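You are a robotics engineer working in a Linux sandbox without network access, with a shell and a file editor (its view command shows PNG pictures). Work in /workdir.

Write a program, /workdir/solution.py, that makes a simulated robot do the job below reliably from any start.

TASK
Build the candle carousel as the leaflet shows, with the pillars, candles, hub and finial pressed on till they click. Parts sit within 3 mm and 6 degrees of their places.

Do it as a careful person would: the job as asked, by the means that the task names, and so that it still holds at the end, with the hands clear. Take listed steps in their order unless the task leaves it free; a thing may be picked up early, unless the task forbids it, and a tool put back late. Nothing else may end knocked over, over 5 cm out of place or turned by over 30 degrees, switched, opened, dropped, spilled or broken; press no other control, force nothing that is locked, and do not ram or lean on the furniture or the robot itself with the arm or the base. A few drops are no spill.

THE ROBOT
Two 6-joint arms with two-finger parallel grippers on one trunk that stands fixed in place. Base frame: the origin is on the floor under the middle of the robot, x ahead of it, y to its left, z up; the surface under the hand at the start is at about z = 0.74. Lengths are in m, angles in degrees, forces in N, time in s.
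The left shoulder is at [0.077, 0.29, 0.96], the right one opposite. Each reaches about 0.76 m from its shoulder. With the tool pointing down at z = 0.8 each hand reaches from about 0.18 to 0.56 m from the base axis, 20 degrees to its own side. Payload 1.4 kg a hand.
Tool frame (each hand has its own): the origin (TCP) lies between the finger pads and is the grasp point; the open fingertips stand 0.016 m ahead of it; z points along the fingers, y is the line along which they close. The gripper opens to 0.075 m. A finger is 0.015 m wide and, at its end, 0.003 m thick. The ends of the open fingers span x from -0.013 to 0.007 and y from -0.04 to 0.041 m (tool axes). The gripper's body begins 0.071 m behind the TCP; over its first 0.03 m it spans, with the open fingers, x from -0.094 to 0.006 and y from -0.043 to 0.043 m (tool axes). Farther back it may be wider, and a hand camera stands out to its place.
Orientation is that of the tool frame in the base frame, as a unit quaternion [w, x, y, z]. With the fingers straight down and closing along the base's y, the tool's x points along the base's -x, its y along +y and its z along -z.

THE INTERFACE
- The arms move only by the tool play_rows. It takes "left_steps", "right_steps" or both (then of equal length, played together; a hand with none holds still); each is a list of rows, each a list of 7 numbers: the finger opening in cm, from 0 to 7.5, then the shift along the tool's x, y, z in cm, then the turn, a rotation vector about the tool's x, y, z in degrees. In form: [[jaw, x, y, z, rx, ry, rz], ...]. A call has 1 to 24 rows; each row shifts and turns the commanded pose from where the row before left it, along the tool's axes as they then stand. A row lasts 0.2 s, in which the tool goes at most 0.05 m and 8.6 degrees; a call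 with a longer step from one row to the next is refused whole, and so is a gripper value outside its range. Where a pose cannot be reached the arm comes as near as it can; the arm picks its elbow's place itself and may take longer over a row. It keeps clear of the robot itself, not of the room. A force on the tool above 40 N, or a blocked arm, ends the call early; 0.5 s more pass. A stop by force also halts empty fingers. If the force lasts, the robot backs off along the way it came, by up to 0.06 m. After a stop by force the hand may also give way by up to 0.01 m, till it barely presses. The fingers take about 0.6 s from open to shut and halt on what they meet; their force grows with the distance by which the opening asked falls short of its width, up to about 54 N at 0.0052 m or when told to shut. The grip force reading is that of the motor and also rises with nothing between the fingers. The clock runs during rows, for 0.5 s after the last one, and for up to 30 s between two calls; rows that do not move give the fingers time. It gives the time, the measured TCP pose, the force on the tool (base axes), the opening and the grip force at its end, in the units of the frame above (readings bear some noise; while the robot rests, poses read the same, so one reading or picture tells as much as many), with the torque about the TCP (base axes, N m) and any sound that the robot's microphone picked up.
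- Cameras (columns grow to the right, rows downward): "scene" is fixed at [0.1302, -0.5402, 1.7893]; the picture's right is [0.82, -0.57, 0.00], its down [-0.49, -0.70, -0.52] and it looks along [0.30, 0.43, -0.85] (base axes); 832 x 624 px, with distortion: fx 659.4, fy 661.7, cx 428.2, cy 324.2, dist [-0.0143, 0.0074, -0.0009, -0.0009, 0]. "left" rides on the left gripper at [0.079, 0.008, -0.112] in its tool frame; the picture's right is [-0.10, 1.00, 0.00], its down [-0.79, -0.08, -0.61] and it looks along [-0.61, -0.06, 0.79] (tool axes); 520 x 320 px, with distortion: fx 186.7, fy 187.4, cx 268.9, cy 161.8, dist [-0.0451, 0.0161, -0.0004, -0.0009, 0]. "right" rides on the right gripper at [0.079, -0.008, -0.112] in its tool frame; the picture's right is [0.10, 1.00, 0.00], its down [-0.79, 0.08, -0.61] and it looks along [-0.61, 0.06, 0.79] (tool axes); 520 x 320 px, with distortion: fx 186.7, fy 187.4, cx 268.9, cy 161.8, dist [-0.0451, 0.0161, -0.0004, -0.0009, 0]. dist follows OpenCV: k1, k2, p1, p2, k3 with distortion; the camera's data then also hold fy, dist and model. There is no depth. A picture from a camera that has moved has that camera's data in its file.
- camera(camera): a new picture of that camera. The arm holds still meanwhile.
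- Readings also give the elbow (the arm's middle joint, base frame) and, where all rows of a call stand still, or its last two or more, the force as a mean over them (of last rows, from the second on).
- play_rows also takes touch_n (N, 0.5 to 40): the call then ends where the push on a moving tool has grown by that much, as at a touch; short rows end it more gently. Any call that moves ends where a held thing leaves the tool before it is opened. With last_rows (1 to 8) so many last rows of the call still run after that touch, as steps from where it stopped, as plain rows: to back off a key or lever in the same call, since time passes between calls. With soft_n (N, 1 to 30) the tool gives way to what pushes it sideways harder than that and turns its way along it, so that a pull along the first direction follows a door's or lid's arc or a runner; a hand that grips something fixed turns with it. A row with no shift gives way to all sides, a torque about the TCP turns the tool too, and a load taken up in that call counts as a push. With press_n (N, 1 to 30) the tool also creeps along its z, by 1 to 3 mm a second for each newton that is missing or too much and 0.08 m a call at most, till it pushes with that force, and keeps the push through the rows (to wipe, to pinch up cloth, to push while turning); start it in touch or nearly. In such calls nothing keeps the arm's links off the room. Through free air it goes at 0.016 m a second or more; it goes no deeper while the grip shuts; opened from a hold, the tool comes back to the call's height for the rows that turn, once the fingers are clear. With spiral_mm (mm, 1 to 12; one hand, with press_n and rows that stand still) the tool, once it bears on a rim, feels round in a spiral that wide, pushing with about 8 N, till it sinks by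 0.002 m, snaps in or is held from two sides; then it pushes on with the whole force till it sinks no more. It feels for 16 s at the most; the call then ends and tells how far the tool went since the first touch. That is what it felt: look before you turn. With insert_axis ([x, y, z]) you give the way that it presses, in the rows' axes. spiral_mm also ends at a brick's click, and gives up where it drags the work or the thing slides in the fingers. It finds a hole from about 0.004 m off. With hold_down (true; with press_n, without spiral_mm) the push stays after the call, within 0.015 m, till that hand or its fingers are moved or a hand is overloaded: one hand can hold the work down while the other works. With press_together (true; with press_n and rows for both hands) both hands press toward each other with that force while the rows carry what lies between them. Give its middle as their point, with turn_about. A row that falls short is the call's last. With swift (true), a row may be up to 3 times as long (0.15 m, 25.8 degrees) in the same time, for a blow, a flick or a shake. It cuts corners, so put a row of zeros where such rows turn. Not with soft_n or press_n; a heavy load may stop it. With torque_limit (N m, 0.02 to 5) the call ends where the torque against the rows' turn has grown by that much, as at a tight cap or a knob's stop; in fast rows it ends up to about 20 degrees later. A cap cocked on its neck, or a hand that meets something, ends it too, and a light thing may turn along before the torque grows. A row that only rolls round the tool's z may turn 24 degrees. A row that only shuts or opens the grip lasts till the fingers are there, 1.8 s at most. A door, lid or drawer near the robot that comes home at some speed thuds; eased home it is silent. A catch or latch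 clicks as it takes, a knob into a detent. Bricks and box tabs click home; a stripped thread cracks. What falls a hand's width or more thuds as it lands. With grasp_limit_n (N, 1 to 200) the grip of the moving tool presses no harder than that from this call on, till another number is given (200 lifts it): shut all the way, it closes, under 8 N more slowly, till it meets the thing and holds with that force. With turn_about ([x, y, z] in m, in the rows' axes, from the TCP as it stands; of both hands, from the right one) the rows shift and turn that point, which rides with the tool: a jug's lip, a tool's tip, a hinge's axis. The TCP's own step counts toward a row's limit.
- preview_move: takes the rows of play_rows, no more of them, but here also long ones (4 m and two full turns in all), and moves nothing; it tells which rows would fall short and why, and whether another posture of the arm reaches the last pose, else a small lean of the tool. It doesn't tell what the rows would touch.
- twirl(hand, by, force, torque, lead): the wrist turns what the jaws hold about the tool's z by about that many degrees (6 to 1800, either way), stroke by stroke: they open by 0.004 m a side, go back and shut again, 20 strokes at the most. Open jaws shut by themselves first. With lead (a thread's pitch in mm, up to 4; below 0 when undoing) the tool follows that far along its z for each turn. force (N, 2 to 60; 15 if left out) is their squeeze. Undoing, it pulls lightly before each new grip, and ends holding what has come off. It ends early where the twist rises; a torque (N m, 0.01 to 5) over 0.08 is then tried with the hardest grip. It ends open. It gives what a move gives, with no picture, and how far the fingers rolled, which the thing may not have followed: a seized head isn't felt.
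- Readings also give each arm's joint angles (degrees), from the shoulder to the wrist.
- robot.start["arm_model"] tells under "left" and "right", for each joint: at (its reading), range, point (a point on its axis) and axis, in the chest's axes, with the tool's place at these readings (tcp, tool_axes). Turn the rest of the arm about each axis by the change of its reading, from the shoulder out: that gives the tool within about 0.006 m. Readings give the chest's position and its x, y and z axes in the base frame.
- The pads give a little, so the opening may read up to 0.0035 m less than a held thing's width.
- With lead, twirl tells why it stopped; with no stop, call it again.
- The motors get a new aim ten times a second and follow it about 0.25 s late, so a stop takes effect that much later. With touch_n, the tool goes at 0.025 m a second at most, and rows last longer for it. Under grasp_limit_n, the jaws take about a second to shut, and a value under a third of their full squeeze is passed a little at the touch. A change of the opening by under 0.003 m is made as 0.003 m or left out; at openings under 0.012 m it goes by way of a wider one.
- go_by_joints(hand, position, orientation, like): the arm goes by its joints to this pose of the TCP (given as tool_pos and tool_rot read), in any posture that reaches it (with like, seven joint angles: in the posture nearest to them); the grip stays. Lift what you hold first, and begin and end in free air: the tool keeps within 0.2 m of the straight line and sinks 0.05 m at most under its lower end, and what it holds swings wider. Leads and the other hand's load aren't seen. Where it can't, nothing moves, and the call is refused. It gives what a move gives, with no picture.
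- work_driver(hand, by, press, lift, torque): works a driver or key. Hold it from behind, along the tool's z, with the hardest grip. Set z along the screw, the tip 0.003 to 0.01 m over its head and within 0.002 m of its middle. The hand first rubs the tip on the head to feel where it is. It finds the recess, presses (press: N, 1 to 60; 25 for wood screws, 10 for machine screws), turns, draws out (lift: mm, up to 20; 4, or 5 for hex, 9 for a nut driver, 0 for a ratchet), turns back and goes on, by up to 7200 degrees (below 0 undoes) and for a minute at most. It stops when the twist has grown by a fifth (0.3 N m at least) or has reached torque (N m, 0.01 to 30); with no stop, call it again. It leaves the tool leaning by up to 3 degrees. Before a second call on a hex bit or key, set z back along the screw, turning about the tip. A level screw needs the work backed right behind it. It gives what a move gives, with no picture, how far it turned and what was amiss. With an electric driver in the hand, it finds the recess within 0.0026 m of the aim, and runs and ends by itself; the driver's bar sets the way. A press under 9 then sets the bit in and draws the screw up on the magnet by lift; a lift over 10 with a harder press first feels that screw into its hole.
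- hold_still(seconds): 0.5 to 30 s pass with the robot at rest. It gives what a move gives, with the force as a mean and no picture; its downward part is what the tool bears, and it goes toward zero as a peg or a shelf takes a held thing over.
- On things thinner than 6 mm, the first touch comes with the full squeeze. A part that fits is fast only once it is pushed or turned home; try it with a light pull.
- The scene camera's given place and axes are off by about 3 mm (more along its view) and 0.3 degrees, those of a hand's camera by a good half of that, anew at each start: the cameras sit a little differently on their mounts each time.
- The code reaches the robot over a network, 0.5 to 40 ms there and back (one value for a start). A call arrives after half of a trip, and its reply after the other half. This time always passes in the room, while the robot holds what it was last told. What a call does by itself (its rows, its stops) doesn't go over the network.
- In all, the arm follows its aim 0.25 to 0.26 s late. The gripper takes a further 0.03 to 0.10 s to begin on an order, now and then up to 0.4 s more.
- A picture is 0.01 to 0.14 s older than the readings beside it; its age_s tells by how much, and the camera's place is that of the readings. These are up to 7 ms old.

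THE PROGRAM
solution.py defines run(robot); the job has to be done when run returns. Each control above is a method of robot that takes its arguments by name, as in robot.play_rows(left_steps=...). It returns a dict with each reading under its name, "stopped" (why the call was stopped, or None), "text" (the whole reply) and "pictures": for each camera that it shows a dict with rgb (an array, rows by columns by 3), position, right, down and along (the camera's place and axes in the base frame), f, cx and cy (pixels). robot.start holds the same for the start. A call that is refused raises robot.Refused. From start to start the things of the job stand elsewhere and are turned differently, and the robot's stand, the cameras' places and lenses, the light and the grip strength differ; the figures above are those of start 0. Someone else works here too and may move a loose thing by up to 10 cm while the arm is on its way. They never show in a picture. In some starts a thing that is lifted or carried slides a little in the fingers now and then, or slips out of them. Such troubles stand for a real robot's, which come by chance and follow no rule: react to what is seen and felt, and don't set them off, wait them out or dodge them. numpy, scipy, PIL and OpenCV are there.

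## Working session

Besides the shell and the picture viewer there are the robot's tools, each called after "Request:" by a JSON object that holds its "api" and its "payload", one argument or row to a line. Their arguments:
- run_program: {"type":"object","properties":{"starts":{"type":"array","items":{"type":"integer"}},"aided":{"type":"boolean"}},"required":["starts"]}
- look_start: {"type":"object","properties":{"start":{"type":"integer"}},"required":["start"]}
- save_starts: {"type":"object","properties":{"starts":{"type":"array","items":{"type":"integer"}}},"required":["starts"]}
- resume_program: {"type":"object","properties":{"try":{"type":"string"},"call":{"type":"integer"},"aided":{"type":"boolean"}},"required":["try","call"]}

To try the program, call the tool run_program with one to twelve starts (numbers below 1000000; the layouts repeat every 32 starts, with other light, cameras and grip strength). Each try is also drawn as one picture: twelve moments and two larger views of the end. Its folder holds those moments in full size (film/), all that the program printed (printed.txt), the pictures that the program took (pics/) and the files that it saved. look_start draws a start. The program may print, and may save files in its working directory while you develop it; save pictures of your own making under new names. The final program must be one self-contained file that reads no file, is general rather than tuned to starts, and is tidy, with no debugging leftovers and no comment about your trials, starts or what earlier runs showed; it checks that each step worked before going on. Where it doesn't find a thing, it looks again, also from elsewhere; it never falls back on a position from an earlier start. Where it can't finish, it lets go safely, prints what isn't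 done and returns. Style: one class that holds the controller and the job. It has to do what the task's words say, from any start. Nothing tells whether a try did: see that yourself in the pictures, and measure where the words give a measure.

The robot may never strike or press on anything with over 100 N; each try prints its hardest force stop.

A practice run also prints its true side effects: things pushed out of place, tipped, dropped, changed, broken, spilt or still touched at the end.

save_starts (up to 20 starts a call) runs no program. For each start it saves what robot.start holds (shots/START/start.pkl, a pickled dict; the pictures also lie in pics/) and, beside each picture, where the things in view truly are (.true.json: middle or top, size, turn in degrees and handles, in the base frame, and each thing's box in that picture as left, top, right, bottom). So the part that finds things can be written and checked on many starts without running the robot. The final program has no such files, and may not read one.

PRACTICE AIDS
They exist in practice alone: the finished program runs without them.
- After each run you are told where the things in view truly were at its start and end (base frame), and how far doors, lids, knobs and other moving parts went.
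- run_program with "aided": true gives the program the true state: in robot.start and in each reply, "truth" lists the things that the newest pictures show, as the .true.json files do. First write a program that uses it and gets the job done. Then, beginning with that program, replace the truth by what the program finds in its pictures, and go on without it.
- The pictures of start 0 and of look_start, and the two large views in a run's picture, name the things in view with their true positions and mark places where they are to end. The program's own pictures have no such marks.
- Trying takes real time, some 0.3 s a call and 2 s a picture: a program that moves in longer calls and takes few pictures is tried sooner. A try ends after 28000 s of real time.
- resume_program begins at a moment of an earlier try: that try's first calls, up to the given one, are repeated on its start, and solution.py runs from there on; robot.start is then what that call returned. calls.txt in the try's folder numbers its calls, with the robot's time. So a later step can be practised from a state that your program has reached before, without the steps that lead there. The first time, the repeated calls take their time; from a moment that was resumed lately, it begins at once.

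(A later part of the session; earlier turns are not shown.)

```bash
cd /workdir && cat src/d2_detect.py src/e2_grips.py
```

```text
from d_fit import *
# ---------------------------------------------------------------- searching pictures by colour

# A material, then means and spreads of log(red / green), log(green / blue) and log(green).
TINTS = [(TABLE, -0.18, 0.20, 4.95, 0.035, 0.04, 0.25), (TABLE, -0.16, 0.28, 4.5, 0.05, 0.07, 0.3),
         (PALE, 0.05, 0.29, 5.29, 0.035, 0.04, 0.2), (PALE, 0.11, 0.42, 4.9, 0.05, 0.09, 0.3),
         (TAN, 0.16, 0.42, 5.03, 0.035, 0.05, 0.2), (TAN, 0.21, 0.54, 4.45, 0.04, 0.07, 0.35),
         (BROWN, 0.27, 0.36, 4.58, 0.05, 0.06, 0.25), (BROWN, 0.33, 0.48, 4.05, 0.06, 0.08, 0.35),
         (RED, 0.55, 0.12, 4.6, 0.2, 0.08, 0.35), (RED, 1.0, 0.22, 3.8, 0.22, 0.08, 0.35),
         (BRASS, 0.3, 1.1, 4.35, 0.14, 0.28, 0.45), (GREEN, -0.44, 0.5, 4.15, 0.1, 0.12, 0.4),
         (DARK, 0, 0.12, 3.9, 0.05, 0.09, 0.6), (PAPER, 0.02, 0.14, 5.2, 0.035, 0.055, 0.25)]
ALL_ROUND = np.arange(24) * 15 * DEG
SYMMETRY = {"vane": ALL_ROUND[:1], "yoke": THIRDS, "base": THIRDS, "turntable": THIRDS, "hub": SIXTHS,
            "tray": ALL_ROUND[::12], "block": ALL_ROUND[::6], "rack": ALL_ROUND[::12], "leaflet": ALL_ROUND[:1]}


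def share_table():
    """For each colour, in steps of four, how much it tells for each material."""
    red, green, blue = np.log(np.mgrid[2:256:4, 2:256:4, 2:256:4].astype(np.float32) + 8)
    features = np.stack([red - green, green - blue, green], -1)
    table = np.zeros((64, 64, 64, len(COLOURS)), np.float32)
    for material, *numbers in TINTS:
        means, spreads = numbers[:3], numbers[3:]
        table[..., material] += np.exp(-0.5 * (((features - means) / spreads) ** 2).sum(-1)) / np.prod(spreads)
    return ((table / (table.sum(-1, keepdims=True) + 1)) ** 0.5).reshape(-1, len(COLOURS))


def resting(kind, roll, pitch):
    R = about(Y, pitch * DEG) @ about(X, roll * DEG)
    return pose(Z * (TABLE_Z - (SHAPES[kind].edge_points @ R[2]).min()), R)


SHARES = share_table()
# Roll and pitch in which things rest: as laid out, after a fall, and upside down, which only shows from close by.
RESTS = dict.fromkeys(SHAPES, [(0, 0)]) | {
    "turntable": [(0, 25), (0, 0)], "tree": [(0, 0), (0, 97.5), (0, 60)], "pillar": [(0, 90)], "candle": [(0, 90)],
    "finial": [(0, 85)], "vane": [(-30, 8), (0, 0), (-25, -6), (-25, 18)]}
FALLS = {"turntable": [(0, 45), (0, 70), (0, 106)], "candle": [(0, 0)], "finial": [(0, 0)], "vane": [(-76, -5)],
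         "hub": [(0, 56), (0, 90), (0, 155)], "yoke": [(160, 0), (180, 20)]}
OVERTURNS = {"vane": [(164, 0), (134, 0)]}
SOCKETS = {kind: [("rack", pose(np.array([x, y, z]) * MM)) for x in rows for y in RACK_COLUMNS]
           for kind, rows, z in (("pillar", (-55, 55), 10), ("tree", (-55, 55), 10.7), ("candle", (0,), 6))}
SOCKETS["turntable"] = [("block", pose(Z * 4.5 * MM))]
SOCKETS["vane"] = [("tray", pose(np.array([*at, 24.3]) * MM) @ spin(a)) for at in TRAY_HOLES for a in ALL_ROUND[::6]]


def sunflower(count):
    """Points spread evenly over a disc of radius 1."""
    steps = np.arange(count) + 0.5
    return np.sqrt(steps / count)[:, None] * np.c_[np.cos(2.4 * steps), np.sin(2.4 * steps)]


HEIGHTS = np.linspace(-0.99, 0.99, 90)
DIRECTIONS = np.c_[unit(sunflower(len(HEIGHTS))) * np.sqrt(1 - HEIGHTS ** 2)[:, None], HEIGHTS]


def surface(kind):
    """Patches of a thing's outside: middles, materials, and the areas they show toward each of DIRECTIONS."""
    shape, hits = SHAPES[kind], []
    solids = [(shape, pose())] + [(SHAPES["candle"], at) for name, at in SOCKETS["candle"] if name == kind]
    for k, toward in enumerate(DIRECTIONS):
        eye = shape.centre + 5 * toward
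        rays = unit(shape.radius * sunflower(1200) @ swing(Z, toward)[:, :2].T - 5 * toward)
        depth, owner, material, _ = cast(solids, eye, rays)
        hits.append(np.c_[eye + np.minimum(depth, 9)[:, None] * rays, material, np.full(len(rays), k)][owner >= 0])
    hits, area = np.vstack(hits), math.pi * shape.radius ** 2 / 1200
    cells = np.c_[hits[:, :3] / math.sqrt(len(hits) * area / len(DIRECTIONS) / 40), hits[:, 3]].round()
    _, first, cell = np.unique(cells @ [1, 1e2, 1e4, 1e6], return_index=True, return_inverse=True)
    areas = np.zeros((len(DIRECTIONS), len(first)), np.float32)
    np.add.at(areas, (hits[:, 4].astype(int), cell), area)
    middles = np.stack([np.bincount(cell, column) for column in hits.T[:3]], 1) / np.bincount(cell)[:, None]
    return np.float32(middles), hits[first, 3].astype(int), areas


SURFACES = {kind: surface(kind) for kind in SHAPES}


def colour_codes(view):
    """Each pixel's row in SHARES."""
    if "codes" not in view.cache:
        view.cache["codes"] = (np.clip(view.image, 0, 255).astype(np.int32) >> 2) @ [4096, 64, 1]
    return view.cache["codes"]


@dataclass
class Canvas:
    """What the known things should look like in a picture, at half its resolution; DARK where it cannot be told."""
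    view: View
    rays: np.ndarray
    depth: np.ndarray
    material: np.ndarray


def make_canvas(view, things, table):
    pixels = np.mgrid[0.5:view.image.shape[1]:2, 0.5:view.image.shape[0]:2].T
    eye, rays = view.T[:3, 3], pixel_rays(view, pixels).reshape(*pixels.shape[:2], 3)
    depth = (TABLE_Z - eye[2]) / np.minimum(rays[..., 2], -1e-3)
    spots = eye[:2] + depth[..., None] * rays[..., :2]
    canvas = Canvas(view, rays, depth, np.where(((spots > table[0]) & (spots < table[1])).all(-1), TABLE, DARK))
    paint(canvas, things)
    return canvas


def paint(canvas, things):
    depth, _, material, _ = cast([(thing.shape, thing.T) for thing in things], canvas.view.T[:3, 3],
                                 canvas.rays.reshape(-1, 3))
    nearer = depth < canvas.depth.ravel()
    canvas.depth.ravel()[nearer] = depth[nearer]
    canvas.material.ravel()[nearer] = np.where(material > GREEN, DARK, material)[nearer]


def gains_at(canvas, u, v, material):
    """How much better these pixels fit a material than they fit what is known, and which of them can tell."""
    codes, known = colour_codes(canvas.view)[v, u], canvas.material[v >> 1, u >> 1]
    telling = known != DARK
    return (SHARES[codes, material] - SHARES[codes, known]) * telling, telling


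def colour_fit(canvas, kind, poses):
    """For each pose of a thing, in pixels: what it would gain, its area in sight, and its whole area."""
    points, materials, areas = SURFACES[kind]
    view, local = canvas.view, (inv(canvas.view.T) @ poses).astype(np.float32)
    x, y, z = spots = np.moveaxis(local[:, :3, :3] @ points.T + local[:, :3, 3:], 1, 0)
    toward = -unit((spots.mean(2).T[:, None] @ local[:, :3, :3])[:, 0])
    blend, depth = np.exp(40 * (toward @ np.float32(DIRECTIONS.T) - 1)), np.sqrt(x * x + y * y + z * z)
    area = blend / blend.sum(1, keepdims=True) @ areas * depth * float(view.K[0, 0]) ** 2 / np.maximum(z, 0.03) ** 3
    pixels = to_pixels(view, np.moveaxis(spots, 0, -1))
    inside = in_picture(view, pixels, 0)
    u, v = ((pixels[..., k] * inside + 0.5).astype(int) for k in (0, 1))
    gains, telling = gains_at(canvas, u, v, materials)
    seen = area * (inside & telling & (depth < canvas.depth[v >> 1, u >> 1] + 25 * MM))
    return (seen * gains).sum(1), seen.sum(1), area.sum(1)


def alike(kind, A, B):
    """Whether two poses of a thing are about the same, but for its symmetry."""
    probes = SHAPES[kind].edge_points[::len(SHAPES[kind].edge_points) // 8].T
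    apart = (A @ spin(SYMMETRY.get(kind, ALL_ROUND)) - B)[:, :3] @ np.vstack([probes, np.ones(probes.shape[1])])
    return np.linalg.norm(apart, axis=1).max(1).min() < 6 * MM + 0.1 * SHAPES[kind].radius


def main_material(kind):
    _, materials, areas = SURFACES[kind]
    return np.bincount(materials, areas.sum(0)).argmax()


def blobs(canvas, kind):
    """Patches of pixels, largest first, that have a thing's colour and are not accounted for."""
    rows, columns = np.ogrid[:canvas.view.image.shape[0], :canvas.view.image.shape[1]]
    gains = cv2.blur(gains_at(canvas, columns, rows, main_material(kind))[0], (3, 3))
    core = cv2.erode(gains, np.ones((2, 2))) > 0.5
    labels = cv2.connectedComponents(cv2.dilate(np.uint8(core), np.ones((3, 3))))[1] * core
    sizes = np.bincount(labels.ravel())[1:]
    for label in np.argsort(-sizes)[:10]:
        v, u = np.nonzero(labels == label + 1)
        area = sizes[label] * (np.median(canvas.depth[v >> 1, u >> 1]) / canvas.view.K[0, 0]) ** 2
        if area > 0.12 * SURFACES[kind][2].sum(1).mean():
            yield np.c_[u, v]


def guesses(canvas, kind, rests, perching, blob, rng):
    """Poses in which a thing that lies about would account for a patch of pixels."""
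    (points, materials, _), eye, count = SURFACES[kind], canvas.view.T[:3, 3], 700
    seeds, points = rng.choice(blob, count), points[materials == main_material(kind)]
    rays = pixel_rays(canvas.view, seeds)
    under = np.minimum(eye[2] + canvas.depth[seeds[:, 1] >> 1, seeds[:, 0] >> 1] * rays[:, 2] - TABLE_Z, 38 * MM)
    ways = rng.integers(len(rests), size=count)
    yaws = rng.uniform(-1, 1, count) * (0.3 if kind == "leaflet" else math.pi)
    poses = spin(yaws) @ np.array([resting(kind, *angles) for angles in rests])[ways]
    poses[:, 2, 3] += under * perching
    marks = np.einsum("nij,nj->ni", poses[:, :3, :3], rng.choice(points, count)) + poses[:, :3, 3]
    poses[:, :3, 3] += eye + rays * (marks[:, 2:] - eye[2]) / rays[:, 2:] - marks
    order = np.argsort(-colour_fit(canvas, kind, poses)[0])
    niches = np.unique((10 * ways + yaws // (math.pi / 4))[order], return_index=True)[1]
    poses = poses[order[np.union1d(np.sort(niches)[:20], range(6))]]
    size, centre = points.std(0).max() * 2, pose(points.mean(0))
    for scale in (0.3, 0.2, 0.14, 0.09, 0.06, 0.04, 0.025):
        steps = rng.normal(size=(len(poses), 12, 6)) * [size, size, 0, 0, 0, 1.5] * scale * (np.arange(12) > 0)[:, None]
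        trials = nudged((poses @ centre)[:, None], steps) @ inv(centre)
        gains = colour_fit(canvas, kind, trials.reshape(-1, 4, 4))[0].reshape(len(poses), -1)
        poses = trials[np.arange(len(poses)), gains.argmax(1)][np.argsort(-gains.max(1))[:max(10, len(poses) - 3)]]
    return list(poses)


FLAT = ("leaflet", "base", "tray", "rack", "block", "yoke", "hub")
PERCHING = ("vane", "tree", "pillar", "candle", "finial", "hub")
TURNS = {"base": np.arange(8, 120, 8), "tray": [90], "rack": [90], "turntable": np.arange(15, 120, 15), "hub": [20, 40]}


def nearest_turn(T, near, turns):
    """Pose T spun as close to `near` as it gets: by one of some even turns, or by any angle if there are none."""
    turn = yaw_of(inv(T) @ near)
    return T @ spin(turn if turns is None else turn - wrap(turn, 2 * math.pi / len(turns)))
from e_body import *
# ---------------------------------------------------------------- ways to hold the parts, and their places

PITCHES = np.arange(-130, 131, 10) * DEG
WIDE, EMPTY, JAW_PLAY, PAD_GIVE = 75 * MM, 3 * MM, 14 * MM, 1.3 * MM
SQUARE = 10.3 * MM     # the widest reading of jaws that hold a vane's bar by its faces
HOVER, GENTLE = 40 * MM, 10
ROD_TOP, ROD_OVER_PEGS, YOKE_TOP = 197 * MM * Z, 45 * MM, 157 * MM
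KEYED = {kind: SYMMETRY[kind] for kind in ("vane", "yoke")}     # the other parts fit however they are spun


@dataclass(eq=False)
class Grip:
    """The tool's pose in the part's frame, the point between the pads, the part's width there, and a penalty.

    Jaws that shut a little askew on a part turn it, so that the grip becomes another. More askew they hold a
    bar by its edges, which only serves to move it about on the table. A pinch has an opening but no known width.
    """
    hold: np.ndarray
    point: np.ndarray
    width: float
    cost: float
    askew: bool = False
    becomes: "Grip" = None
    opening: float = None


def grips_at(point, width, depth, cost=0.0, heading=0.0, roll=0.0):
    """Grips at all pitches on a point (mm) that lies `depth` ahead of the TCP."""
    point = np.array(point) * MM
    holds = pose(point, about(X, roll) @ hand_axes(heading, PITCHES)) @ pose((2 * MM, 0, -depth * MM))
    return [Grip(hold, point, width * MM, cost, roll != 0) for hold in holds]


def vane_grips():
    grips = []
    for heading in (0, math.pi):
        for x, depth, cost in ((8, 9, 0), (8, 12, 0.3), (24, 9, 0.3), (24, 12, 0.6), (34, 13, 1.5)):
            square = grips_at((x, 0, 5.4), 9.8, depth, cost, heading)[6:21]
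            grips += square
            for side in (-1, 1) if depth > 9 else ():
                rolling = grips_at((x, 0, 5.4), 9.8, depth, cost + 0.8, heading, side * 15 * DEG)[6:21]
                grips += [replace(grip, becomes=other) for grip, other in zip(rolling, square)]
                grips += grips_at((x, 0, 5.4), 13.8, depth, cost + 0.8, heading, side * 30 * DEG)[6:21]
    return grips


def yoke_grips():
    grips = [grip for heading in ALL_ROUND[:8] for grip in grips_at((0, 0, 19), 27.4, 9, 0, heading)]
    grips += [grip for turn in (-90, 90) for grip in grips_at((0, 45, 7), 29.6, 11, 0.8, turn * DEG)]
    return grips + [grip for heading in ALL_ROUND for grip in grips_at((0, 73, 6), 28, 12, 3, heading)[7:20]]


GRIPS = {
    "turntable": (grips_at((0, 0, 100), 14.2, 3) + grips_at((0, 0, 123), 16.2, 3, 0.1)
                  + grips_at((0, 0, 165), 7.4, 3, 0.6)),
    "tree": grips_at((0, 0, 24), 24, 7) + grips_at((0, 0, 37), 22, 7, 0.3) + grips_at((0, 0, 22), 24, 11.5, 0.6),
    "pillar": grips_at((0, 0, 85), 15.8, 3) + grips_at((0, 0, 110), 16.5, 3, 0.3) + grips_at((0, 0, 78), 16.4, 12, 1),
    "candle": grips_at((0, 0, 45), 13.8, 3) + grips_at((0, 0, 57), 13.8, 6, 0.3) + grips_at((0, 0, 45), 13.8, 13, 1),
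    "yoke": yoke_grips(),
    "hub": grips_at((0, 0, 20), 56, 7),
    "vane": vane_grips(),
    "finial": (grips_at((0, 0, 21), 18.6, 7) + grips_at((0, 0, 21), 18.6, 10.5, 0.2)
               + grips_at((0, 0, 20), 18.6, 13, 0.8)),
}
JAWS = {kind: min(max(grip.width for grip in grips if not grip.askew) + JAW_PLAY, WIDE)
        for kind, grips in GRIPS.items()}


@functools.cache
def grip_table(kind):
    """For each grip on a kind of part: its penalty, and the index of the grip that it becomes."""
    index = {grip: k for k, grip in enumerate(GRIPS[kind])}
    return np.array([grip.cost for grip in index]), np.array([index[grip.becomes or grip] for grip in index])


def long_axis(kind, T):
    return T[:3, 0 if kind == "vane" else 2]


def pinch(part, tool, point, opening):
    """The grip of a tool astride a point of a part. Shutting, the jaws turn a lying part square to themselves."""
    across, hold = np.cross(Z, long_axis(part.kind, part.T)), inv(part.T) @ tool
    turn = wrap(math.atan2(tool[1, 1], tool[0, 1]) - math.atan2(across[1], across[0]), math.pi)
    turned = pose(apply(part.T, point)) @ spin(turn * (across @ across > 0.5)) @ pose(R=part.T[:3, :3]) @ pose(-point)
    return Grip(hold, point, None, 0, True, Grip(inv(turned) @ tool, point, None, 0), opening)


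def crept(T, angles):
    """The poses of a vane on the table that has crept round, as it may, about a point just beyond its blade."""
    pivot = apply(T, 128 * MM * X)
    return pose(pivot) @ spin(angles) @ pose(-pivot) @ T


def overturned(part):
    return part.kind == "vane" and part.T[2, 2] < -0.3


def backed(tools, distance=HOVER):
    return tools @ pose(-distance * Z)


@dataclass(eq=False)
class Place:
    """A pose for a part on a host (or on the table), reached `depth` below its first touch and with some force."""
    host: Frame
    at: np.ndarray
    depth: float = 0
    force: float = 1

    @property
    def clicks(self):
        return self.force > 6

    @property
    def forces(self):
        """With which a part is pressed here, one after the other."""
        return self.force + 4 * np.arange(4 if self.clicks else int(self.force > 0))

    @property
    def T(self):
        return self.at if self.host is None else self.host.T @ self.at

    def height(self, part):
        return (inv(self.T) @ part.T)[2, 3]


def spots(places, z):
    return [pose(np.array([*place, z]) * MM) for place in places]


# In the leaflet's order: what bears each kind of part, where, how deep it goes in, and how hard it is pushed.
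SEATS = {"turntable": ("base", spots([(0, 0)], 4.3), 20 * MM, 2),
         "tree": ("turntable", list(spin(THIRDS) @ spots(TREE_SPOTS[:1], 24.2)), 8.3 * MM, 1),
         "pillar": ("base", spots(PILLAR_SPOTS, 6.6), 8.8 * MM, 13),
         "candle": ("base", spots(CUP_SPOTS, 19), 12 * MM, 16),
         "yoke": ("base", spots([(0, 0)], 147.3), 9.8 * MM, 0),
         "hub": ("turntable", spots([(0, 0)], 186.5), 11.8 * MM, 15),
         "vane": ("hub", list(spin(SIXTHS) @ spots([(18.9, 0)], 29.2)), 12 * MM, 2.5),
         "finial": ("hub", spots([(0, 0)], 29.2), 11.5 * MM, 14)}
SUNK, PROUD = 4.5 * MM, 2.2 * MM     # how deep a part is surely in its hole, and how high surely not home
# In pressings that a part which has clicked is taken to have had; pillars come loose soonest.
TRUST = {"pillar": 0.1, "candle": 4.5, "hub": 3.5, "finial": 3.5}
POKED = {"tree": "tree", "vane": "vane", "finial": "vane"}     # by what the rotor is turned for each kind of part
# In the host's frame: the radius and height at which a fingertip pokes, and its lead at the start and at the touch.
POKES = {"tree": (38 * MM, 37 * MM, 55 * DEG, 28 * DEG), "vane": (50 * MM, 27 * MM, 28 * DEG, 11 * DEG)}
# Points at which the parts can be pinched, in mm, and how much it matters there that the jaws come square.
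HANDLES = {"vane": [(22, 0, 5.4, 4), (7, 0, 5.4, 14), (66, 0, 5.4, 10)], "hub": [(0, 0, 20, 4)],
           "yoke": [(*polar(73, a + 90 * DEG, 5), 4) for a in THIRDS], "turntable": [(0, 0, 100, 4), (0, 0, 170, 4)],
           "tree": [(0, 0, 15, 8), (0, 0, 30, 4), (0, 0, 45, 14)], "pillar": [(0, 0, z, 4) for z in (25, 75, 125)],
           "candle": [(0, 0, 20, 4), (0, 0, 50, 4)], "finial": [(0, 0, 7, 12), (0, 0, 20, 5)]}
# The room that the finished carousel takes up.
OUTLINE = make_shape(lathe([(0, 115), (92, 106), (92, 88), (172, 88), (172, 28), (214, 28), (214, 130), (240, 130)],
                           DARK), [], 20)
SOCKET_DEPTHS = {"pillar": 8.5 * MM, "tree": 8.6 * MM, "candle": 13 * MM, "turntable": 23 * MM, "vane": 12 * MM}
# Roll and pitch in which a part can be set down on the table, with a penalty.
STANDS = {"turntable": [(0, 25, 3)], "tree": [(0, 97.5, 1)], "pillar": [(0, 90, 3)], "candle": [(0, 0, 1), (0, 90, 3)],
          "yoke": [(0, 0, 0)], "hub": [(0, 0, 0)], "vane": [(-30, 8, 0)], "finial": [(0, 0, 1), (0, 85, 1)]}
# Stood on its blade, an overturned vane topples right side up; else it may at least be laid down another way round.
TOPPLING = [(-15, 62, 0), (-15, 72, 0.5), (-15, 82, 1), (164, 0, 3)]

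TIPS = {"vane": -12 * MM * Z}
SEARCH = [polar(1.1 * MM * math.sqrt(k), 2.4 * k) for k in (0, 0, *range(2, 18))]
IN_HAND = np.array([1 * MM, 0.4 * MM, 1 * MM, 1 * DEG, 2.5 * DEG, 1 * DEG])
SLIDE = np.array([9 * MM, 0, 9 * MM, 0, 20 * DEG, 0])
GUIDED = spread(0.2, 0.1, 0.1, 3)      # the turntable's play under the yoke
FIRM = spread(0.2, 0.15, 0.1, 0.3)
PLAY = {"base": spread(0.7, 0, 0, 0.4), "turntable": spread(0.2, 1.5, 0.1, 3), "tree": spread(0.3, 1.5, 0.1, 1),
        "yoke": spread(0.5, 0.3, 0.3, 0.4), "vane": spread(0.3, 1.5, 0.2, 2), "candle": spread(0.2, 0.5, 0.1, 1),
        "finial": spread(0.2, 1, 0.1, 1)} | dict.fromkeys(("tray", "rack", "block"), spread(2, 0, 0, 1.5))

# Tool poses in which the shut fingertips' lowest point, or a point just within the pads' lower rim, lies at the origin.
AXES = (hand_axes(ALL_ROUND[:, None, None], PITCHES[9:22, None])
        @ about(Z, np.arange(-3, 4) * 30 * DEG)).reshape(-1, 3, 3)
FLAT_AXES = (hand_axes(np.arange(72)[:, None, None] * 5 * DEG, np.array([[80], [85], [90]]) * DEG)
             @ about(Z, np.array([-105, -90, -75, 75, 90, 105]) * DEG)).reshape(-1, 3, 3)
TIP_BALLS = finger_pair(0)[finger_pair(0)[:, 2] > 14 * MM, :3]
TOUCHES = np.array([pose(2 * MM * Z - min(TIP_BALLS @ R.T, key=lambda centre: centre[2]), R)
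                    for R in (*AXES, *FLAT_AXES)])
UPWARD = unit(AXES[:, 2] * (1, 0, 1))
PINCHES = np.array([pose(np.zeros(3), AXES) @ pose(((1.3, 0, -16) + UPWARD * (5 - depth, 0, -depth)) * MM)
                    for depth in (7, 3.5)])
```

```bash
cd /workdir && cat src/g_find.py src/h_plan.py
```

```text
    # ------------------------------------------------------------ finding things

    def note(self, *a): pass

    def measure_table(self, view):
        """Widen the table's known bounds to where the picture shows its top."""
        x, y = np.mgrid[0.1:1.1:0.005, -0.8:0.95:0.005]
        grid = np.stack([x, y, np.full_like(x, TABLE_Z)], -1)
        pixels = project(view, grid)
        green = (sample(SHARES[colour_codes(view), TABLE], pixels) > 0.95) & in_picture(view, pixels)
        inner = grid[green & (green.sum(0) > 20) & (green.sum(1) > 20)[:, None]][:, :2]
        self.table = np.array([np.vstack([self.table[:1], inner]).min(0), np.vstack([self.table[1:], inner]).max(0)])
        return view

    def perches(self, kind):
        """Whether things of this kind may lie on top of others."""
        return kind in PERCHING or kind in self.fallen

    def suppose(self, thing, T, holder=None):
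        """Take a loose thing to be about there: in a holder, on the bare table, or perched on something."""
        if holder is not None:
            if holder.shape is None:
                return self.assume(thing, T, holder, 2.5 * IN_HAND, apply(inv(T), holder.T[:3, 3]))
            return self.assume(thing, T, holder, spread(0.5, 2, 0.3, 5), TIPS.get(thing.kind, np.zeros(3)))
        if self.perches(thing.kind) and self.gaps(thing, T).min() < 6 * MM:
            return self.assume(thing, T, None, spread(6, 8, 5))
        flat = thing.kind in FLAT and tilt_of(T) < DEG
        self.assume(thing, T, None, spread(6, 0, 0, 8) if flat else spread(6, 1.5, 0.5, 8))

    def gaps(self, thing, T):
        """How far points of a thing in this pose are from the other things."""
        points = apply(T, SURFACES[thing.kind][0])
        return np.min([np.ones(len(points))] + [
            distance(other.shape, apply(inv(other.T), points)) for other in self.things if other is not thing
            and np.linalg.norm(other.T[:3, 3] - T[:3, 3]) < 2 * (other.shape.radius + thing.shape.radius)], 0)

    def topples(self, thing, T):
        """Whether nothing would keep a thing in this pose."""
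        points = apply(T, SURFACES[thing.kind][0])
        borne = points[np.minimum(points[:, 2] - TABLE_Z, self.gaps(thing, T)) < 8 * MM] - apply(T, thing.shape.centre)
        return not len(borne) or (borne @ about(Z, ALL_ROUND)[:, 0].T).max(0).min() < -10 * MM

    def sight(self, canvas, T, holder, size):
        """Fit the probe to the picture from this pose on, and tell how well a patch of that size bears it out."""
        probe = self.probe
        self.suppose(probe, T, holder)
        share, count = agreement(self.fit(canvas.view, [probe], [probe], (4, 3, 2, 1.5))[0])
        (gain,), (seen,), (area,), hits = *colour_fit(canvas, probe.kind, probe.T[None]), share * count
        self.tried.append((probe.kind, share, count, gain / area, gain/max(seen,size,1), area, holder is not None, probe.T))
        middle = apply(probe.T, probe.shape.centre)[:2]
        if (middle < self.table[0] - 20 * MM).any() or middle[1] > self.table[1, 1] + 20 * MM:
            return Sighting()
        if count < 12 or gain < (0.05 * seen if holder else max(0.25 * seen, 0.2 * area)):
            return Sighting()
        share += 0.6 * max(gain / max(area, size) - 0.45, 0)
        if holder is None:
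            share *= (1 - 2 * (self.gaps(probe, probe.T) < -2.5 * MM).mean()) * (1 - 0.3 * self.topples(probe, probe.T))
        return Sighting(max(share, 0) ** 2 * gain, share, probe.T, holder, size, hits)

    def best_sighting(self, canvas, poses, holder, size):
        """The best that can be made of some guessed poses."""
        kind, best, tried = self.probe.kind, Sighting(), []
        gains, _, areas = colour_fit(canvas, kind, np.array(poses))
        for k in np.argsort(-gains):
            poor = gains[k] < max((0.05 if holder else 0.2) * areas[k], 0.7 * gains.max())
            if poor or len(tried) >= 10 or best.share > 1.05 and kind not in self.fallen:
                break
            if not any(alike(kind, poses[k], other) for other in tried):
                best = max(best, self.sight(canvas, poses[k], holder, size))
                tried += [poses[k], self.probe.T]
        turns = TURNS.get(kind, ()) if best.share > 0.3 else ()
        return max([best] + [self.sight(canvas, best.T @ spin(turn * DEG), holder, size) for turn in turns])

    def sockets(self, kind, ignored=None):
        """The free holes for things of a kind in the holders that they come in."""
        places = [Place(holder, at, SOCKET_DEPTHS[kind]) for name, at in SOCKETS.get(kind, []) for holder in self.things
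                  if holder.kind == name]
        taken = [thing.T[:3, 3] for thing in self.things if thing.parent is not None and thing is not ignored]
        return [place for place in places if all(np.linalg.norm(place.T[:3, 3] - point) > 8 * MM for point in taken)]

    def sightings(self, canvas, kind):
        """Things of one kind that a picture shows, in holders and lying about, as long as more turn up."""
        self.probe.kind, self.probe.shape, fresh = kind, SHAPES[kind], True
        sockets = [([place.T], place.host, 0) for place in self.sockets(kind)]
        sockets += [([seat.T], seat.host, 0) for seat in self.vacant(kind) if seat in self.served]
        rests = RESTS[kind] + FALLS.get(kind, []) * (kind in self.fallen)
        rests += OVERTURNS.get(kind, []) * (kind in self.fallen and canvas.view.camera is not self.scene)
        while fresh:
            fresh, patches = False, ((guesses(canvas, kind, rests, self.perches(kind), blob, self.rng), None, len(blob))
                                     for blob in blobs(canvas, kind))
            for batches in (sockets, patches):
                least = 0.7 if kind in PERCHING else 0.6
                for one in sorted((self.best_sighting(canvas, *batch) for batch in batches), key=lambda s: -s.share):
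                    if one.share > least and self.sight(canvas, one.T, one.holder, one.size).share > least:
                        fresh = batches is patches
                        paint(canvas, [self.probe])
                        yield one

    def check_built(self, view):
        """Notice when a picture shows that the rotor has spun or that a built-in part has left its seat."""
        built = [thing for thing in self.built() if thing.parent is thing.seat.host]
        if not built or not shows(view, self.first("base"), 0.4):
            return
        rotor, hub = self.first("turntable"), self.first("hub")
        for kinds in (POKES, ("tree",) if hub.seat else ()):
            marks, before = [thing for thing in built if thing.kind in kinds], rotor.anchor
            share, count = agreement(view.cache["found"], *marks) if marks else (1, 0)
            if count > 15 and share < 0.35:
                self.jostle(rotor)
                self.find_spin(view, rotor, math.pi, 0.3 * count + 5, None if kinds is POKES else marks)
                if kinds is not POKES:
                    hub.anchor = inv(rotor.anchor) @ before @ hub.anchor
                self.align(view)
        for thing in built:
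            share, count = agreement(view.cache["found"], thing)
            caged = thing.kind in ("tree", "pillar") and self.first("yoke").seat
            if count > 25 and share < 0.2 and len(self.riders(thing)) == 1 and not caged:
                others = [other for other in self.things if other is not thing] + self.robot_parts
                (gain,), _, (area,) = colour_fit(make_canvas(view, others, self.table), thing.kind, thing.T[None])
                self.note("GONE?", thing.kind, "%.2f/%d %.2f" % (share, count, gain / area), thing.T[:3, 3] / MM)
                if gain < -0.3 * area:
                    self.lose(thing)

    def resettle(self, view, thing, sighting):
        """Take a thing, with what is built onto it, to be where it has been sighted."""
        if not alike(thing.kind, sighting.T, thing.T):
            self.restless.add(thing)
        self.suppose(thing, nearest_turn(sighting.T, thing.T, SYMMETRY.get(thing.kind)), sighting.holder)
        self.homes.add((thing.kind, round(thing.anchor[0, 3], 2)))
        self.learn(*self.fit(view, [thing], [thing], (2, 1.5))[1])
        for part in self.built() if thing.kind == "base" else ():
            self.pin(part, part.seat)
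        for printed in self.loose() if thing.kind == "leaflet" else ():
            behind, beside, _ = apply(inv(thing.T), printed.T[:3, 3])
            if behind > 0.02 and abs(beside) < 0.23:
                self.things.remove(printed)

    def review(self, view, suspect=None):
        """Search a picture for what is missing, and for loose things that are suspect or not where they should be."""
        self.check_built(view)
        shares = {o.thing: agreement([o]) for o in view.cache.get("found", ())}
        doubted = {thing: share for thing, (share, count) in shares.items()
                   if thing in self.loose() and count >= 12 and (share < 0.6 or thing is suspect)}
        if not doubted and len(self.things) == len(self.kit):
            return
        self.things = [thing for thing in self.things if thing not in doubted]
        canvas = make_canvas(view, self.things + self.robot_parts, self.table)
        for kind in KIT:
            unsure = []
            for thing in (thing for thing in doubted if thing.kind == kind):
                (gain,), (seen,), (area,) = colour_fit(canvas, kind, thing.T[None])
                self.note("DOUBT", kind, "%.2f/%d" % shares[thing], "%.2f %.2f" % (gain / area, seen / area), thing.T[:3, 3] / MM)
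                if seen < 0.3 * area and gain > -0.15 * area:
                    self.things.append(thing)
                    paint(canvas, [thing])
                elif gain > -0.15 * area:
                    unsure.append(thing)
            missing = [thing for thing in self.kit if thing.kind == kind and thing not in self.things + unsure]
            sightings = self.sightings(canvas, kind)
            while missing + unsure and (sighting := next(sightings, None)):
                middle = apply(sighting.T, SHAPES[kind].centre)
                near = [one for one in unsure if np.linalg.norm(apply(one.T, one.shape.centre) - middle) < 30 * MM]
                for thing in (near or missing or sorted(unsure, key=doubted.get) * bool(sighting.share > 0.9))[:1]:
                    self.note("SIGHT", kind, "%.2f" % sighting.share, "was %.2f" % doubted[thing] if thing in doubted else "new", sighting.T[:3, 3] / MM, bool(sighting.holder), gap(thing.T, sighting.T)[:3] / MM if thing in doubted else "")
                    better = thing in missing or sighting.share > doubted[thing] + 0.3
                    if better or not alike(kind, sighting.T, thing.T):
                        self.resettle(view, thing, sighting)
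                    thing.seat = next((seat for seat in self.vacant(kind) if seat.host is sighting.holder
                                       and np.linalg.norm(gap(seat.T, thing.T)[:3]) < seat.depth - 3 * MM), None)
                    self.things.append(thing)
                    (missing if thing in missing else unsure).remove(thing)
            self.things += unsure
            paint(canvas, unsure)

    def creeping(self):
        """Watch the restless vanes on the table. Returns how fast those turn that keep moving by themselves."""
        vanes = [thing for thing in self.loose("vane") if thing in self.restless and not thing.parent]
        seen, rates = self.time, {}
        if vanes:
            self.pause(4 if self.surveyed else 0.5)
            view, most = self.picture(), 3 * (self.time - seen)
            for vane in vanes:
                before = vane.T
                self.pick(view, vane, crept(vane.anchor, np.r_[0, np.arange(-most, most, 1.2)] * DEG), 3)
                rates[vane] = yaw_of(vane.T @ inv(before)) / (self.time - seen)
        self.restless = {vane for vane, rate in rates.items() if abs(rate) > 0.8 * DEG}
        return {vane: rate for vane, rate in rates.items() if vane in self.restless}

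    def straying(self, T, angle):
        """For what share of its way a vane that creeps round so far is off the table or out of the hands' reach."""
        points = crept(T, np.linspace(0, angle, 16))[:, :2, 3]
        reach = np.min([np.linalg.norm(points - arm.foot[:2], axis=1) for arm in self.arms], 0)
        return np.mean((reach > 0.71) | ((points < self.table[0]) | (points > self.table[1])).any(1))

    def loose(self, kind=None):
        """The known things, of some kind or of all, that are neither built in nor held."""
        return [thing for thing in self.things if kind in (None, thing.kind) and thing.seat is None
                and all(thing is not arm.load for arm in self.arms)]

    def vantage(self, arm, point, distance, floor=0.0, along=Z):
        """A clear pose above some height from which the arm's camera sees a point, best along a line."""
        count, camera = 1500, arm.camera.local
        tools = pose(R=hand_axes(self.rng.uniform(-math.pi, math.pi, count), self.rng.uniform(-0.4, 1.1, count)))
        aims = tools[:, :3, :3] @ camera[:3, :3] @ unit(np.array([0, -0.35, 1]))
        lengths = distance * self.rng.uniform(0.8, 1.5, count)
        tools[:, :3, 3] = point - lengths[:, None] * aims - tools[:, :3, :3] @ camera[:3, 3]
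        q, slack = joints_for(arm, tools)
        costs = 5 * lengths - 2 * np.abs(aims @ along) + 0.5 * np.abs(q - arm.joints) @ LEVERS
        balls, solids = hand_balls(arm.jaw), self.solids()
        screens = [(thing.shape, thing.T) for thing in self.things + self.robot_parts
                   if thing.parent is not arm.hand]
        for k in np.argsort(costs):
            if (slack[k] > 8 * DEG and apply(tools[k], balls[:, :3])[:, 2].min() > floor
                    and self.room(arm, q[k:k + 1], balls, solids)[0] > 25 * MM
                    and cast(screens, point - lengths[k] * aims[k], aims[k:k + 1])[0][0] > 0.8 * lengths[k]):
                return tools[k]
        raise Trouble(f"the {arm.name} camera cannot see there")

    def survey(self):
        """Find the kit with the fixed camera, then with the hands' cameras, which also sets the arms right."""
        self.surveyed = True
        for arm in self.arms:
            self.park(arm)
        self.review(self.measure_table(self.look()))
        for arm in self.arms:
            for x, y in SURVEY:
                point = np.array([self.table[0, 0] + x, -SIDE[arm.name] * y, TABLE_Z])
                self.travel(arm, self.vantage(arm, point, 0.36, 0.97))
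                self.review(self.look(arm))
            self.park(arm)
        for kind in KIT:
            if kind in ("leaflet", "base") or kind in SEATS:
                self.search(kind, 6 if kind != "base" else 20)
        self.setbacks = 0

    def search(self, kind, views):
        """Look for the missing things of a kind near where they were last, and from elsewhere."""
        for count in range(views):
< truncated lines 239-278 >
...imum(room[clear], clearance(*body_balls(arm, postures[clear], balls), solids, 0.5))
            for shutting in (jaw - JAW_PLAY / 2, jaw - JAW_PLAY) if jaw >= JAW_PLAY else ():
                clear = room > least_room
                fingers = body_balls(arm, q[0, clear], finger_pair(shutting))
                room[clear] = np.minimum(room[clear], clearance(*fingers, solids, 0.5))
            for back in (10 * MM, 22 * MM):
                clear = room > least_room
                withdrawn = centres[clear] - back * both[0, clear, None, :3, 2]
                room[clear] = np.minimum(room[clear], clearance(withdrawn, radii, solids + list(own), 0.5))
            roofed[room > least_room] = clearance(centres[room > least_room] + 0.11 * Z, radii, solids) < 0
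            wrist = np.abs(q[0, :, 4] - math.pi / 2) / (70 * DEG)
            cost = 2 * np.exp(-slack / (6 * DEG)) + 3 * np.exp(-room / (3 * MM)) + 2 * wrist ** 4 + 2 * roofed
            cost += fussiness * np.maximum(softness(arm, q[0]) / MM - 6, 0) / 3.5
            for failure in self.failures:
                apart = (both[0] - failure)[:, :3]
                close = np.linalg.norm(apart[..., 3], axis=1) < 15 * MM
                cost += 3 * (close & (np.linalg.norm(apart, axis=(1, 2)) < 0.35))
            costs.reshape(-1)[chosen] = np.where(room > least_room, cost, np.inf)
        return costs

    def station(self, part, place, penalty=0.0, turn=0.0, wanted=None, solids=None):
        """Rate the wanted grips (by arm) on a part at a place, with the rotor turned so far."""
        holds = np.array([grip.hold for grip in GRIPS[part.kind]])
        wanted = np.ones((len(self.arms), len(holds)), bool) if wanted is None else wanted
        wanted = wanted & [place.host is None or not grip.askew for grip in GRIPS[part.kind]]
        T, solids = self.turning(turn) @ place.T, solids or self.solids(part, turn)
        tools = (T @ spin(KEYED.get(part.kind, ALL_ROUND)))[:, None] @ holds
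        costs = np.full((len(self.arms), *tools.shape[:2]), np.inf)
        for arm, cost, chosen in zip(self.arms, costs, wanted):
            cost[:, chosen] = self.rate(arm, tools[:, chosen], JAWS[part.kind], solids, place, [(part.shape, T)])
        return Station(place, turn, penalty, costs.min(1), tools[costs.argmin(1), np.arange(len(holds))])

    def grip_cost(self, part, T, solids):
        """The cost of the best grip on a part in this pose among these solids."""
        return (self.station(part, Place(None, T), solids=solids).costs + grip_table(part.kind)[0]).min()

    def spot(self, part):
        """The place at which a part is now."""
        return Place(part.parent, part.local)

    def vacant(self, kind):
        return [seat for seat in self.seats.get(kind, []) if all(thing.seat is not seat for thing in self.things)]

    def goals(self, kind):
        """The seats that may be filled next, with penalties and the turns of the rotor that come first."""
        seats = self.vacant(kind)
        if not any(thing.kind == POKED.get(kind) for thing in self.rotor()):
            furthest = max(seat.T[0, 3] for seat in seats)
            return [(seat, 30 * (furthest - seat.T[0, 3]) * (kind not in POKED), 0.0) for seat in seats]
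        goals = []
        for yaw in ALL_ROUND if kind != "finial" else ALL_ROUND[:4] - 15 * DEG:
            turn, seat = min(((wrap(yaw - yaw_of(seat.at)), seat) for seat in seats), key=lambda pair: abs(pair[0]))
            pokes = math.ceil(abs(turn) / POKE - 0.01)
            goals.append((seat, 1.2 * pokes, turn * (pokes > 0)))
        return goals

    def stops(self, part, count):
        """Places, with penalties, where a part can be set down to be gripped anew."""
        stops = [(place, REGRIP + (7 if part.kind == "vane" else 1)) for place in self.sockets(part.kind, part)
                 if (part.kind != "pillar" or (part.kind, round(place.at[0, 3], 2)) in self.homes)
                 and self.gaps(part, raised(place.T, place.depth + 5 * MM)).min() > 2 * MM]
        rng, edge = np.random.default_rng(0), self.table[0, 0]
        stands = TOPPLING if overturned(part) else STANDS[part.kind]
        for x, y, yaw in rng.uniform((edge + 0.03, -0.45, -math.pi), (0.62, 0.55, math.pi), (12 * count, 3)):
            *angles, penalty = stands[rng.integers(len(stands))]
            T = lying = pose((x, y, 0), about(Z, yaw)) @ resting(part.kind, *angles)
            if stands is TOPPLING and angles[1]:
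                lying = pose((x, y, 0), about(Z, yaw)) @ pose(-80 * MM * X) @ resting("vane", -30, 8)
            if (len(stops) < count and apply(lying, part.shape.edge_points)[:, 0].min() > edge + 0.02
                    and self.gaps(part, lying).min() > 20 * MM):
                risky = part.kind == "vane" and self.straying(lying, 2.5) > 0
                stops.append((Place(None, T), REGRIP + penalty + 2 * risky))
        return stops

    def drops(self, load, count):
        """Places close above the table, with penalties, where a load can be let go however it sits in the hand."""
        balls, places, edge = hand_balls(JAWS[load.kind]), [], self.table[0, 0]
        for x, y, *angles in self.rng.uniform((edge + 0.1, -0.4, -2, -0.3), (0.58, 0.5, 2, 1.1), (count, 4)):
            tool = pose((x, y, 0), hand_axes(*angles))
            underside = apply(tool @ load.local, load.shape.edge_points)[:, 2].min()
            lowest = min(underside, (apply(tool, balls[:, :3])[:, 2] - balls[:, 3]).min() - 3 * MM)
            T = raised(tool @ load.local, TABLE_Z - lowest)
            if self.gaps(load, T).min() > 30 * MM:
                places.append((Place(None, T), 200 * (underside - lowest)))
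        return places

    def cheapest(self, part, start, stations, remaining):
        """The best move of a part to one of the stations, given what remains to be done from each."""
        best, (extra, after) = Move(), grip_table(part.kind)
        for station, rest in zip(stations, remaining):
            costs = start.costs + extra + station.costs[:, after] + rest
            a, k = np.unravel_index(costs.argmin(), costs.shape)
            best = min(best, Move(costs[a, k], part, self.arms[a], GRIPS[part.kind][k], inv(part.T) @ start.tools[a, k],
                                  station.place, station.turn))
        return best

    def plan(self, part, count):
        """The first move of the cheapest way to seat a part, by way of at most two of so many stops."""
        start, (extra, after) = self.station(part, self.spot(part)), grip_table(part.kind)
        if np.isinf(start.costs).all():
            return Move()
        wanted = np.array([np.isin(np.arange(len(after)), after if count else after[np.isfinite(costs)])
                           for costs in start.costs])
        goals = [self.station(part, *goal, wanted) for goal in self.goals(part.kind)]
        stops, onward = [self.station(part, *stop) for stop in self.stops(part, count)] if count else [], []
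        seating = np.min([goal.costs[:, after] + goal.penalty for goal in goals], 0)
        for _ in range(2):
            onward = [(stop.costs + extra + seating).min() + stop.penalty for stop in stops]
            seating = np.min([seating] + [stop.costs[:, after] + cost for stop, cost in zip(stops, onward)], 0)
        return self.cheapest(part, start, goals + stops, [goal.penalty for goal in goals] + onward)

    def choose(self, parts):
        """The next move for one of some like parts; stops are only thought of when the direct ways are poor.

        Vanes in the tray come first, as they are gripped in a way that needs room over the hub.
        """
        move = Move()
        for count, enough in ((0, 2.5), (40, 6.5), (200, 12)):
            for k, part in enumerate(sorted(parts, key=lambda part: part.parent is None)):
                if move.cost > enough * (2 if count and k else 1):
                    plan = self.plan(part, count)
                    plan.cost -= 3 * (part.kind == "vane" and part.parent is not None and not count)
                    move = min(move, plan)
        return move

    def destination(self, arm, wish):
        """The place, and the tool's pose there, for the load as it is held: the one wished for, its like or a stop."""
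        part, solids = arm.load, self.solids(arm.load)
        spins = spin(KEYED.get(part.kind, np.arange(72) * 5 * DEG)) @ inv(part.local)
        square = part.kind != "vane" or abs(part.local[1, 1]) > math.cos(10 * DEG) and not (wish and wish.host is None)
        likes = self.vacant(part.kind) if wish in self.seats[part.kind] else [wish] * (wish is not None)
        for places in (lambda: [(like, 3 * (like is not wish)) for like in likes], lambda: self.stops(part, 40),
                       lambda: self.stops(part, 200), lambda: self.drops(part, 200)):
            best = Move()
            for place, penalty in places():
                if square or place.host is None:
                    costs = self.rate(arm, place.T @ spins, arm.opening + JAW_PLAY, solids, place, ease=1, rise=27 * MM)
                    best = min(best, Move(costs.min() + penalty, hold=place.T @ spins[costs.argmin()], place=place))
            if best.cost < np.inf:
                return best.place, best.hold
        raise Trouble(f"there is no place for the {part.kind}")

    def clearing(self, last_chance):
        """A move that takes a part away from where the finished carousel would keep the hands from it."""
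        base = self.first("base")
        fixtures = [(TRUNK, pose())] + [(thing.shape, thing.T) for thing in self.things if thing.kind not in SEATS]
        later = fixtures + [(OUTLINE, base.T)]
        for part in self.loose():
            if (part.kind in ("vane", "finial") and np.linalg.norm(part.T[:3, 3] - base.T[:3, 3]) < 0.3
                    and self.grip_cost(part, part.T, later) >= self.grip_cost(part, part.T, fixtures) + 2):
                stops = [self.station(part, *stop, solids=self.solids(part) + later) for stop in self.stops(part, 60)]
                move = self.cheapest(part, self.station(part, self.spot(part)), stops,
                                     [stop.penalty + (stop.costs + grip_table(part.kind)[0]).min() for stop in stops])
                if not move.part and (last_chance or part.kind == "vane"):
                    move = self.plan_pinch(part, later)
                if move.part:
                    return move
        return None

    def stroke(self, waypoints, rise=HOVER):
        """The cost, arm and tool pose with which a shut gripper's tip best follows these (point, solids) pairs."""
        options = []
        for arm in self.arms:
            costs, tools = 1 + TOUCHES[:, 2, 2], [pose(point) @ TOUCHES for point, _ in waypoints]
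            for poses, (_, solids) in zip(tools, waypoints):
                able = np.isfinite(costs)
                costs[able] += self.rate(arm, poses[able], 0, solids, rise=rise) / len(waypoints)
            options.append(Move(costs.min(), arm=arm, hold=tools[0][costs.argmin()]))
        return min(options)

    def poke_point(self, thing, angle):
        """Where the fingertip is at this angle from a built-in tree or vane."""
        (radius, height, _, _), seat = POKES[thing.kind], thing.seat
        return apply(seat.host.T, polar(radius, math.atan2(seat.at[1, 3], seat.at[0, 3]) + angle, height))

    def plan_poke(self, kind, turn):
        """The best way to turn the rotor so far by pushing one of its trees or vanes along."""
        lead, best = math.copysign(POKES[kind][2], turn), Move()
        for thing in self.rotor():
            if thing.kind == kind:
                best = min(best, replace(self.stroke([(self.poke_point(thing, angle - lead), self.solids(turn=angle))
                                                      for angle in np.linspace(0, turn + 0.3 * lead, 4)]), part=thing))
        return best

    def pinches(self, part, moving=False, poised=None):
        """The best few ways to set open jaws astride a part on the table, with nothing else between them.

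        If an arm is poised over the part, only ways for which its hand hardly has to turn.
        """
        handles = np.array(HANDLES[part.kind][:1 if moving or overturned(part) else None])
        solids, points, moves = self.solids(part), handles[:, :3] * MM, []
        ways = PINCHES[:, np.linalg.norm(AXES - poised.hand.T[:3, :3], axis=(1, 2)) < 0.7] if poised else PINCHES
        for count, aside in enumerate((0,) if moving else (0, 5, -5, 0, 6, -6, 0, 4, -4, 0, 0)):
            leaning = rot(self.rng.normal(0, 4 * DEG, 3) * (count > 2))
            tools = pose(apply(part.T, points), leaning)[:, None, None] @ ways @ pose(aside * MM * Y)
            along, edgewise = (tools[..., :3, 1] @ axis for axis in (long_axis(part.kind, part.T), part.T[:3, 2]))
            awry = handles[:, 3, None, None] * along ** 2 + abs(aside) / 10
            awry[:, 1] += 1.5 + 8 * edgewise[:, 1] ** 2 * (part.kind == "vane") * (handles[:, :1] < 40)
            awry += 8 * overturned(part) * (1 - tools[..., :3, 2] @ part.T[:3, 0])
            for arm in [poised] if poised else self.arms:
                costs = self.rate(arm, tools, JAW_PLAY, solids) / 2 + awry + tools[..., 2, 1] ** 2
                able = np.argsort(costs, None)[:min(np.isfinite(costs).sum(), 1500)]
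                for jaw in (WIDE,) if moving else (WIDE, 0.045, 0.026):
                    totals = costs.flat[able] + 15 * (WIDE - jaw) + self.rate(
                        arm, tools.reshape(-1, 4, 4)[able], jaw, solids, own=[(part.shape, part.T)]) / 2
                    for k in np.argsort(totals)[:min(np.isfinite(totals).sum(), 4)]:
                        index = np.unravel_index(able[k], costs.shape)
                        grip = pinch(part, tools[index], points[index[0]], jaw)
                        moves.append(Move(totals[k], part, arm, grip, grip.hold))
            if moves and min(moves).cost < 5:
                break
        return sorted(moves)[:12]

    def plan_pinch(self, part, bystanders, moves=None):
        """The best way to take a part, however the jaws get it, to where it can be gripped among the bystanders."""
        moves, best = moves or (self.pinches(part) if part.parent is None else []), Move()
        stops = [stop for stop in self.stops(part, 60) if stop[0].host is None] if moves else []
        onward = np.array([penalty + min(self.grip_cost(part, place.T, bystanders), 20) for place, penalty in stops])
        onward += self.rng.random(len(stops))
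        for move in moves if stops else ():
            poses = np.array([place.T for place, _ in stops])[:, None] @ spin(KEYED.get(part.kind, ALL_ROUND))
            tools = poses @ move.grip.becomes.hold
            costs = onward + self.rate(move.arm, tools, JAWS[part.kind], self.solids(part), ease=1).min(1)
            best = min(best, replace(move, cost=move.cost + costs.min(), place=stops[costs.argmin()][0]))
        return best
```

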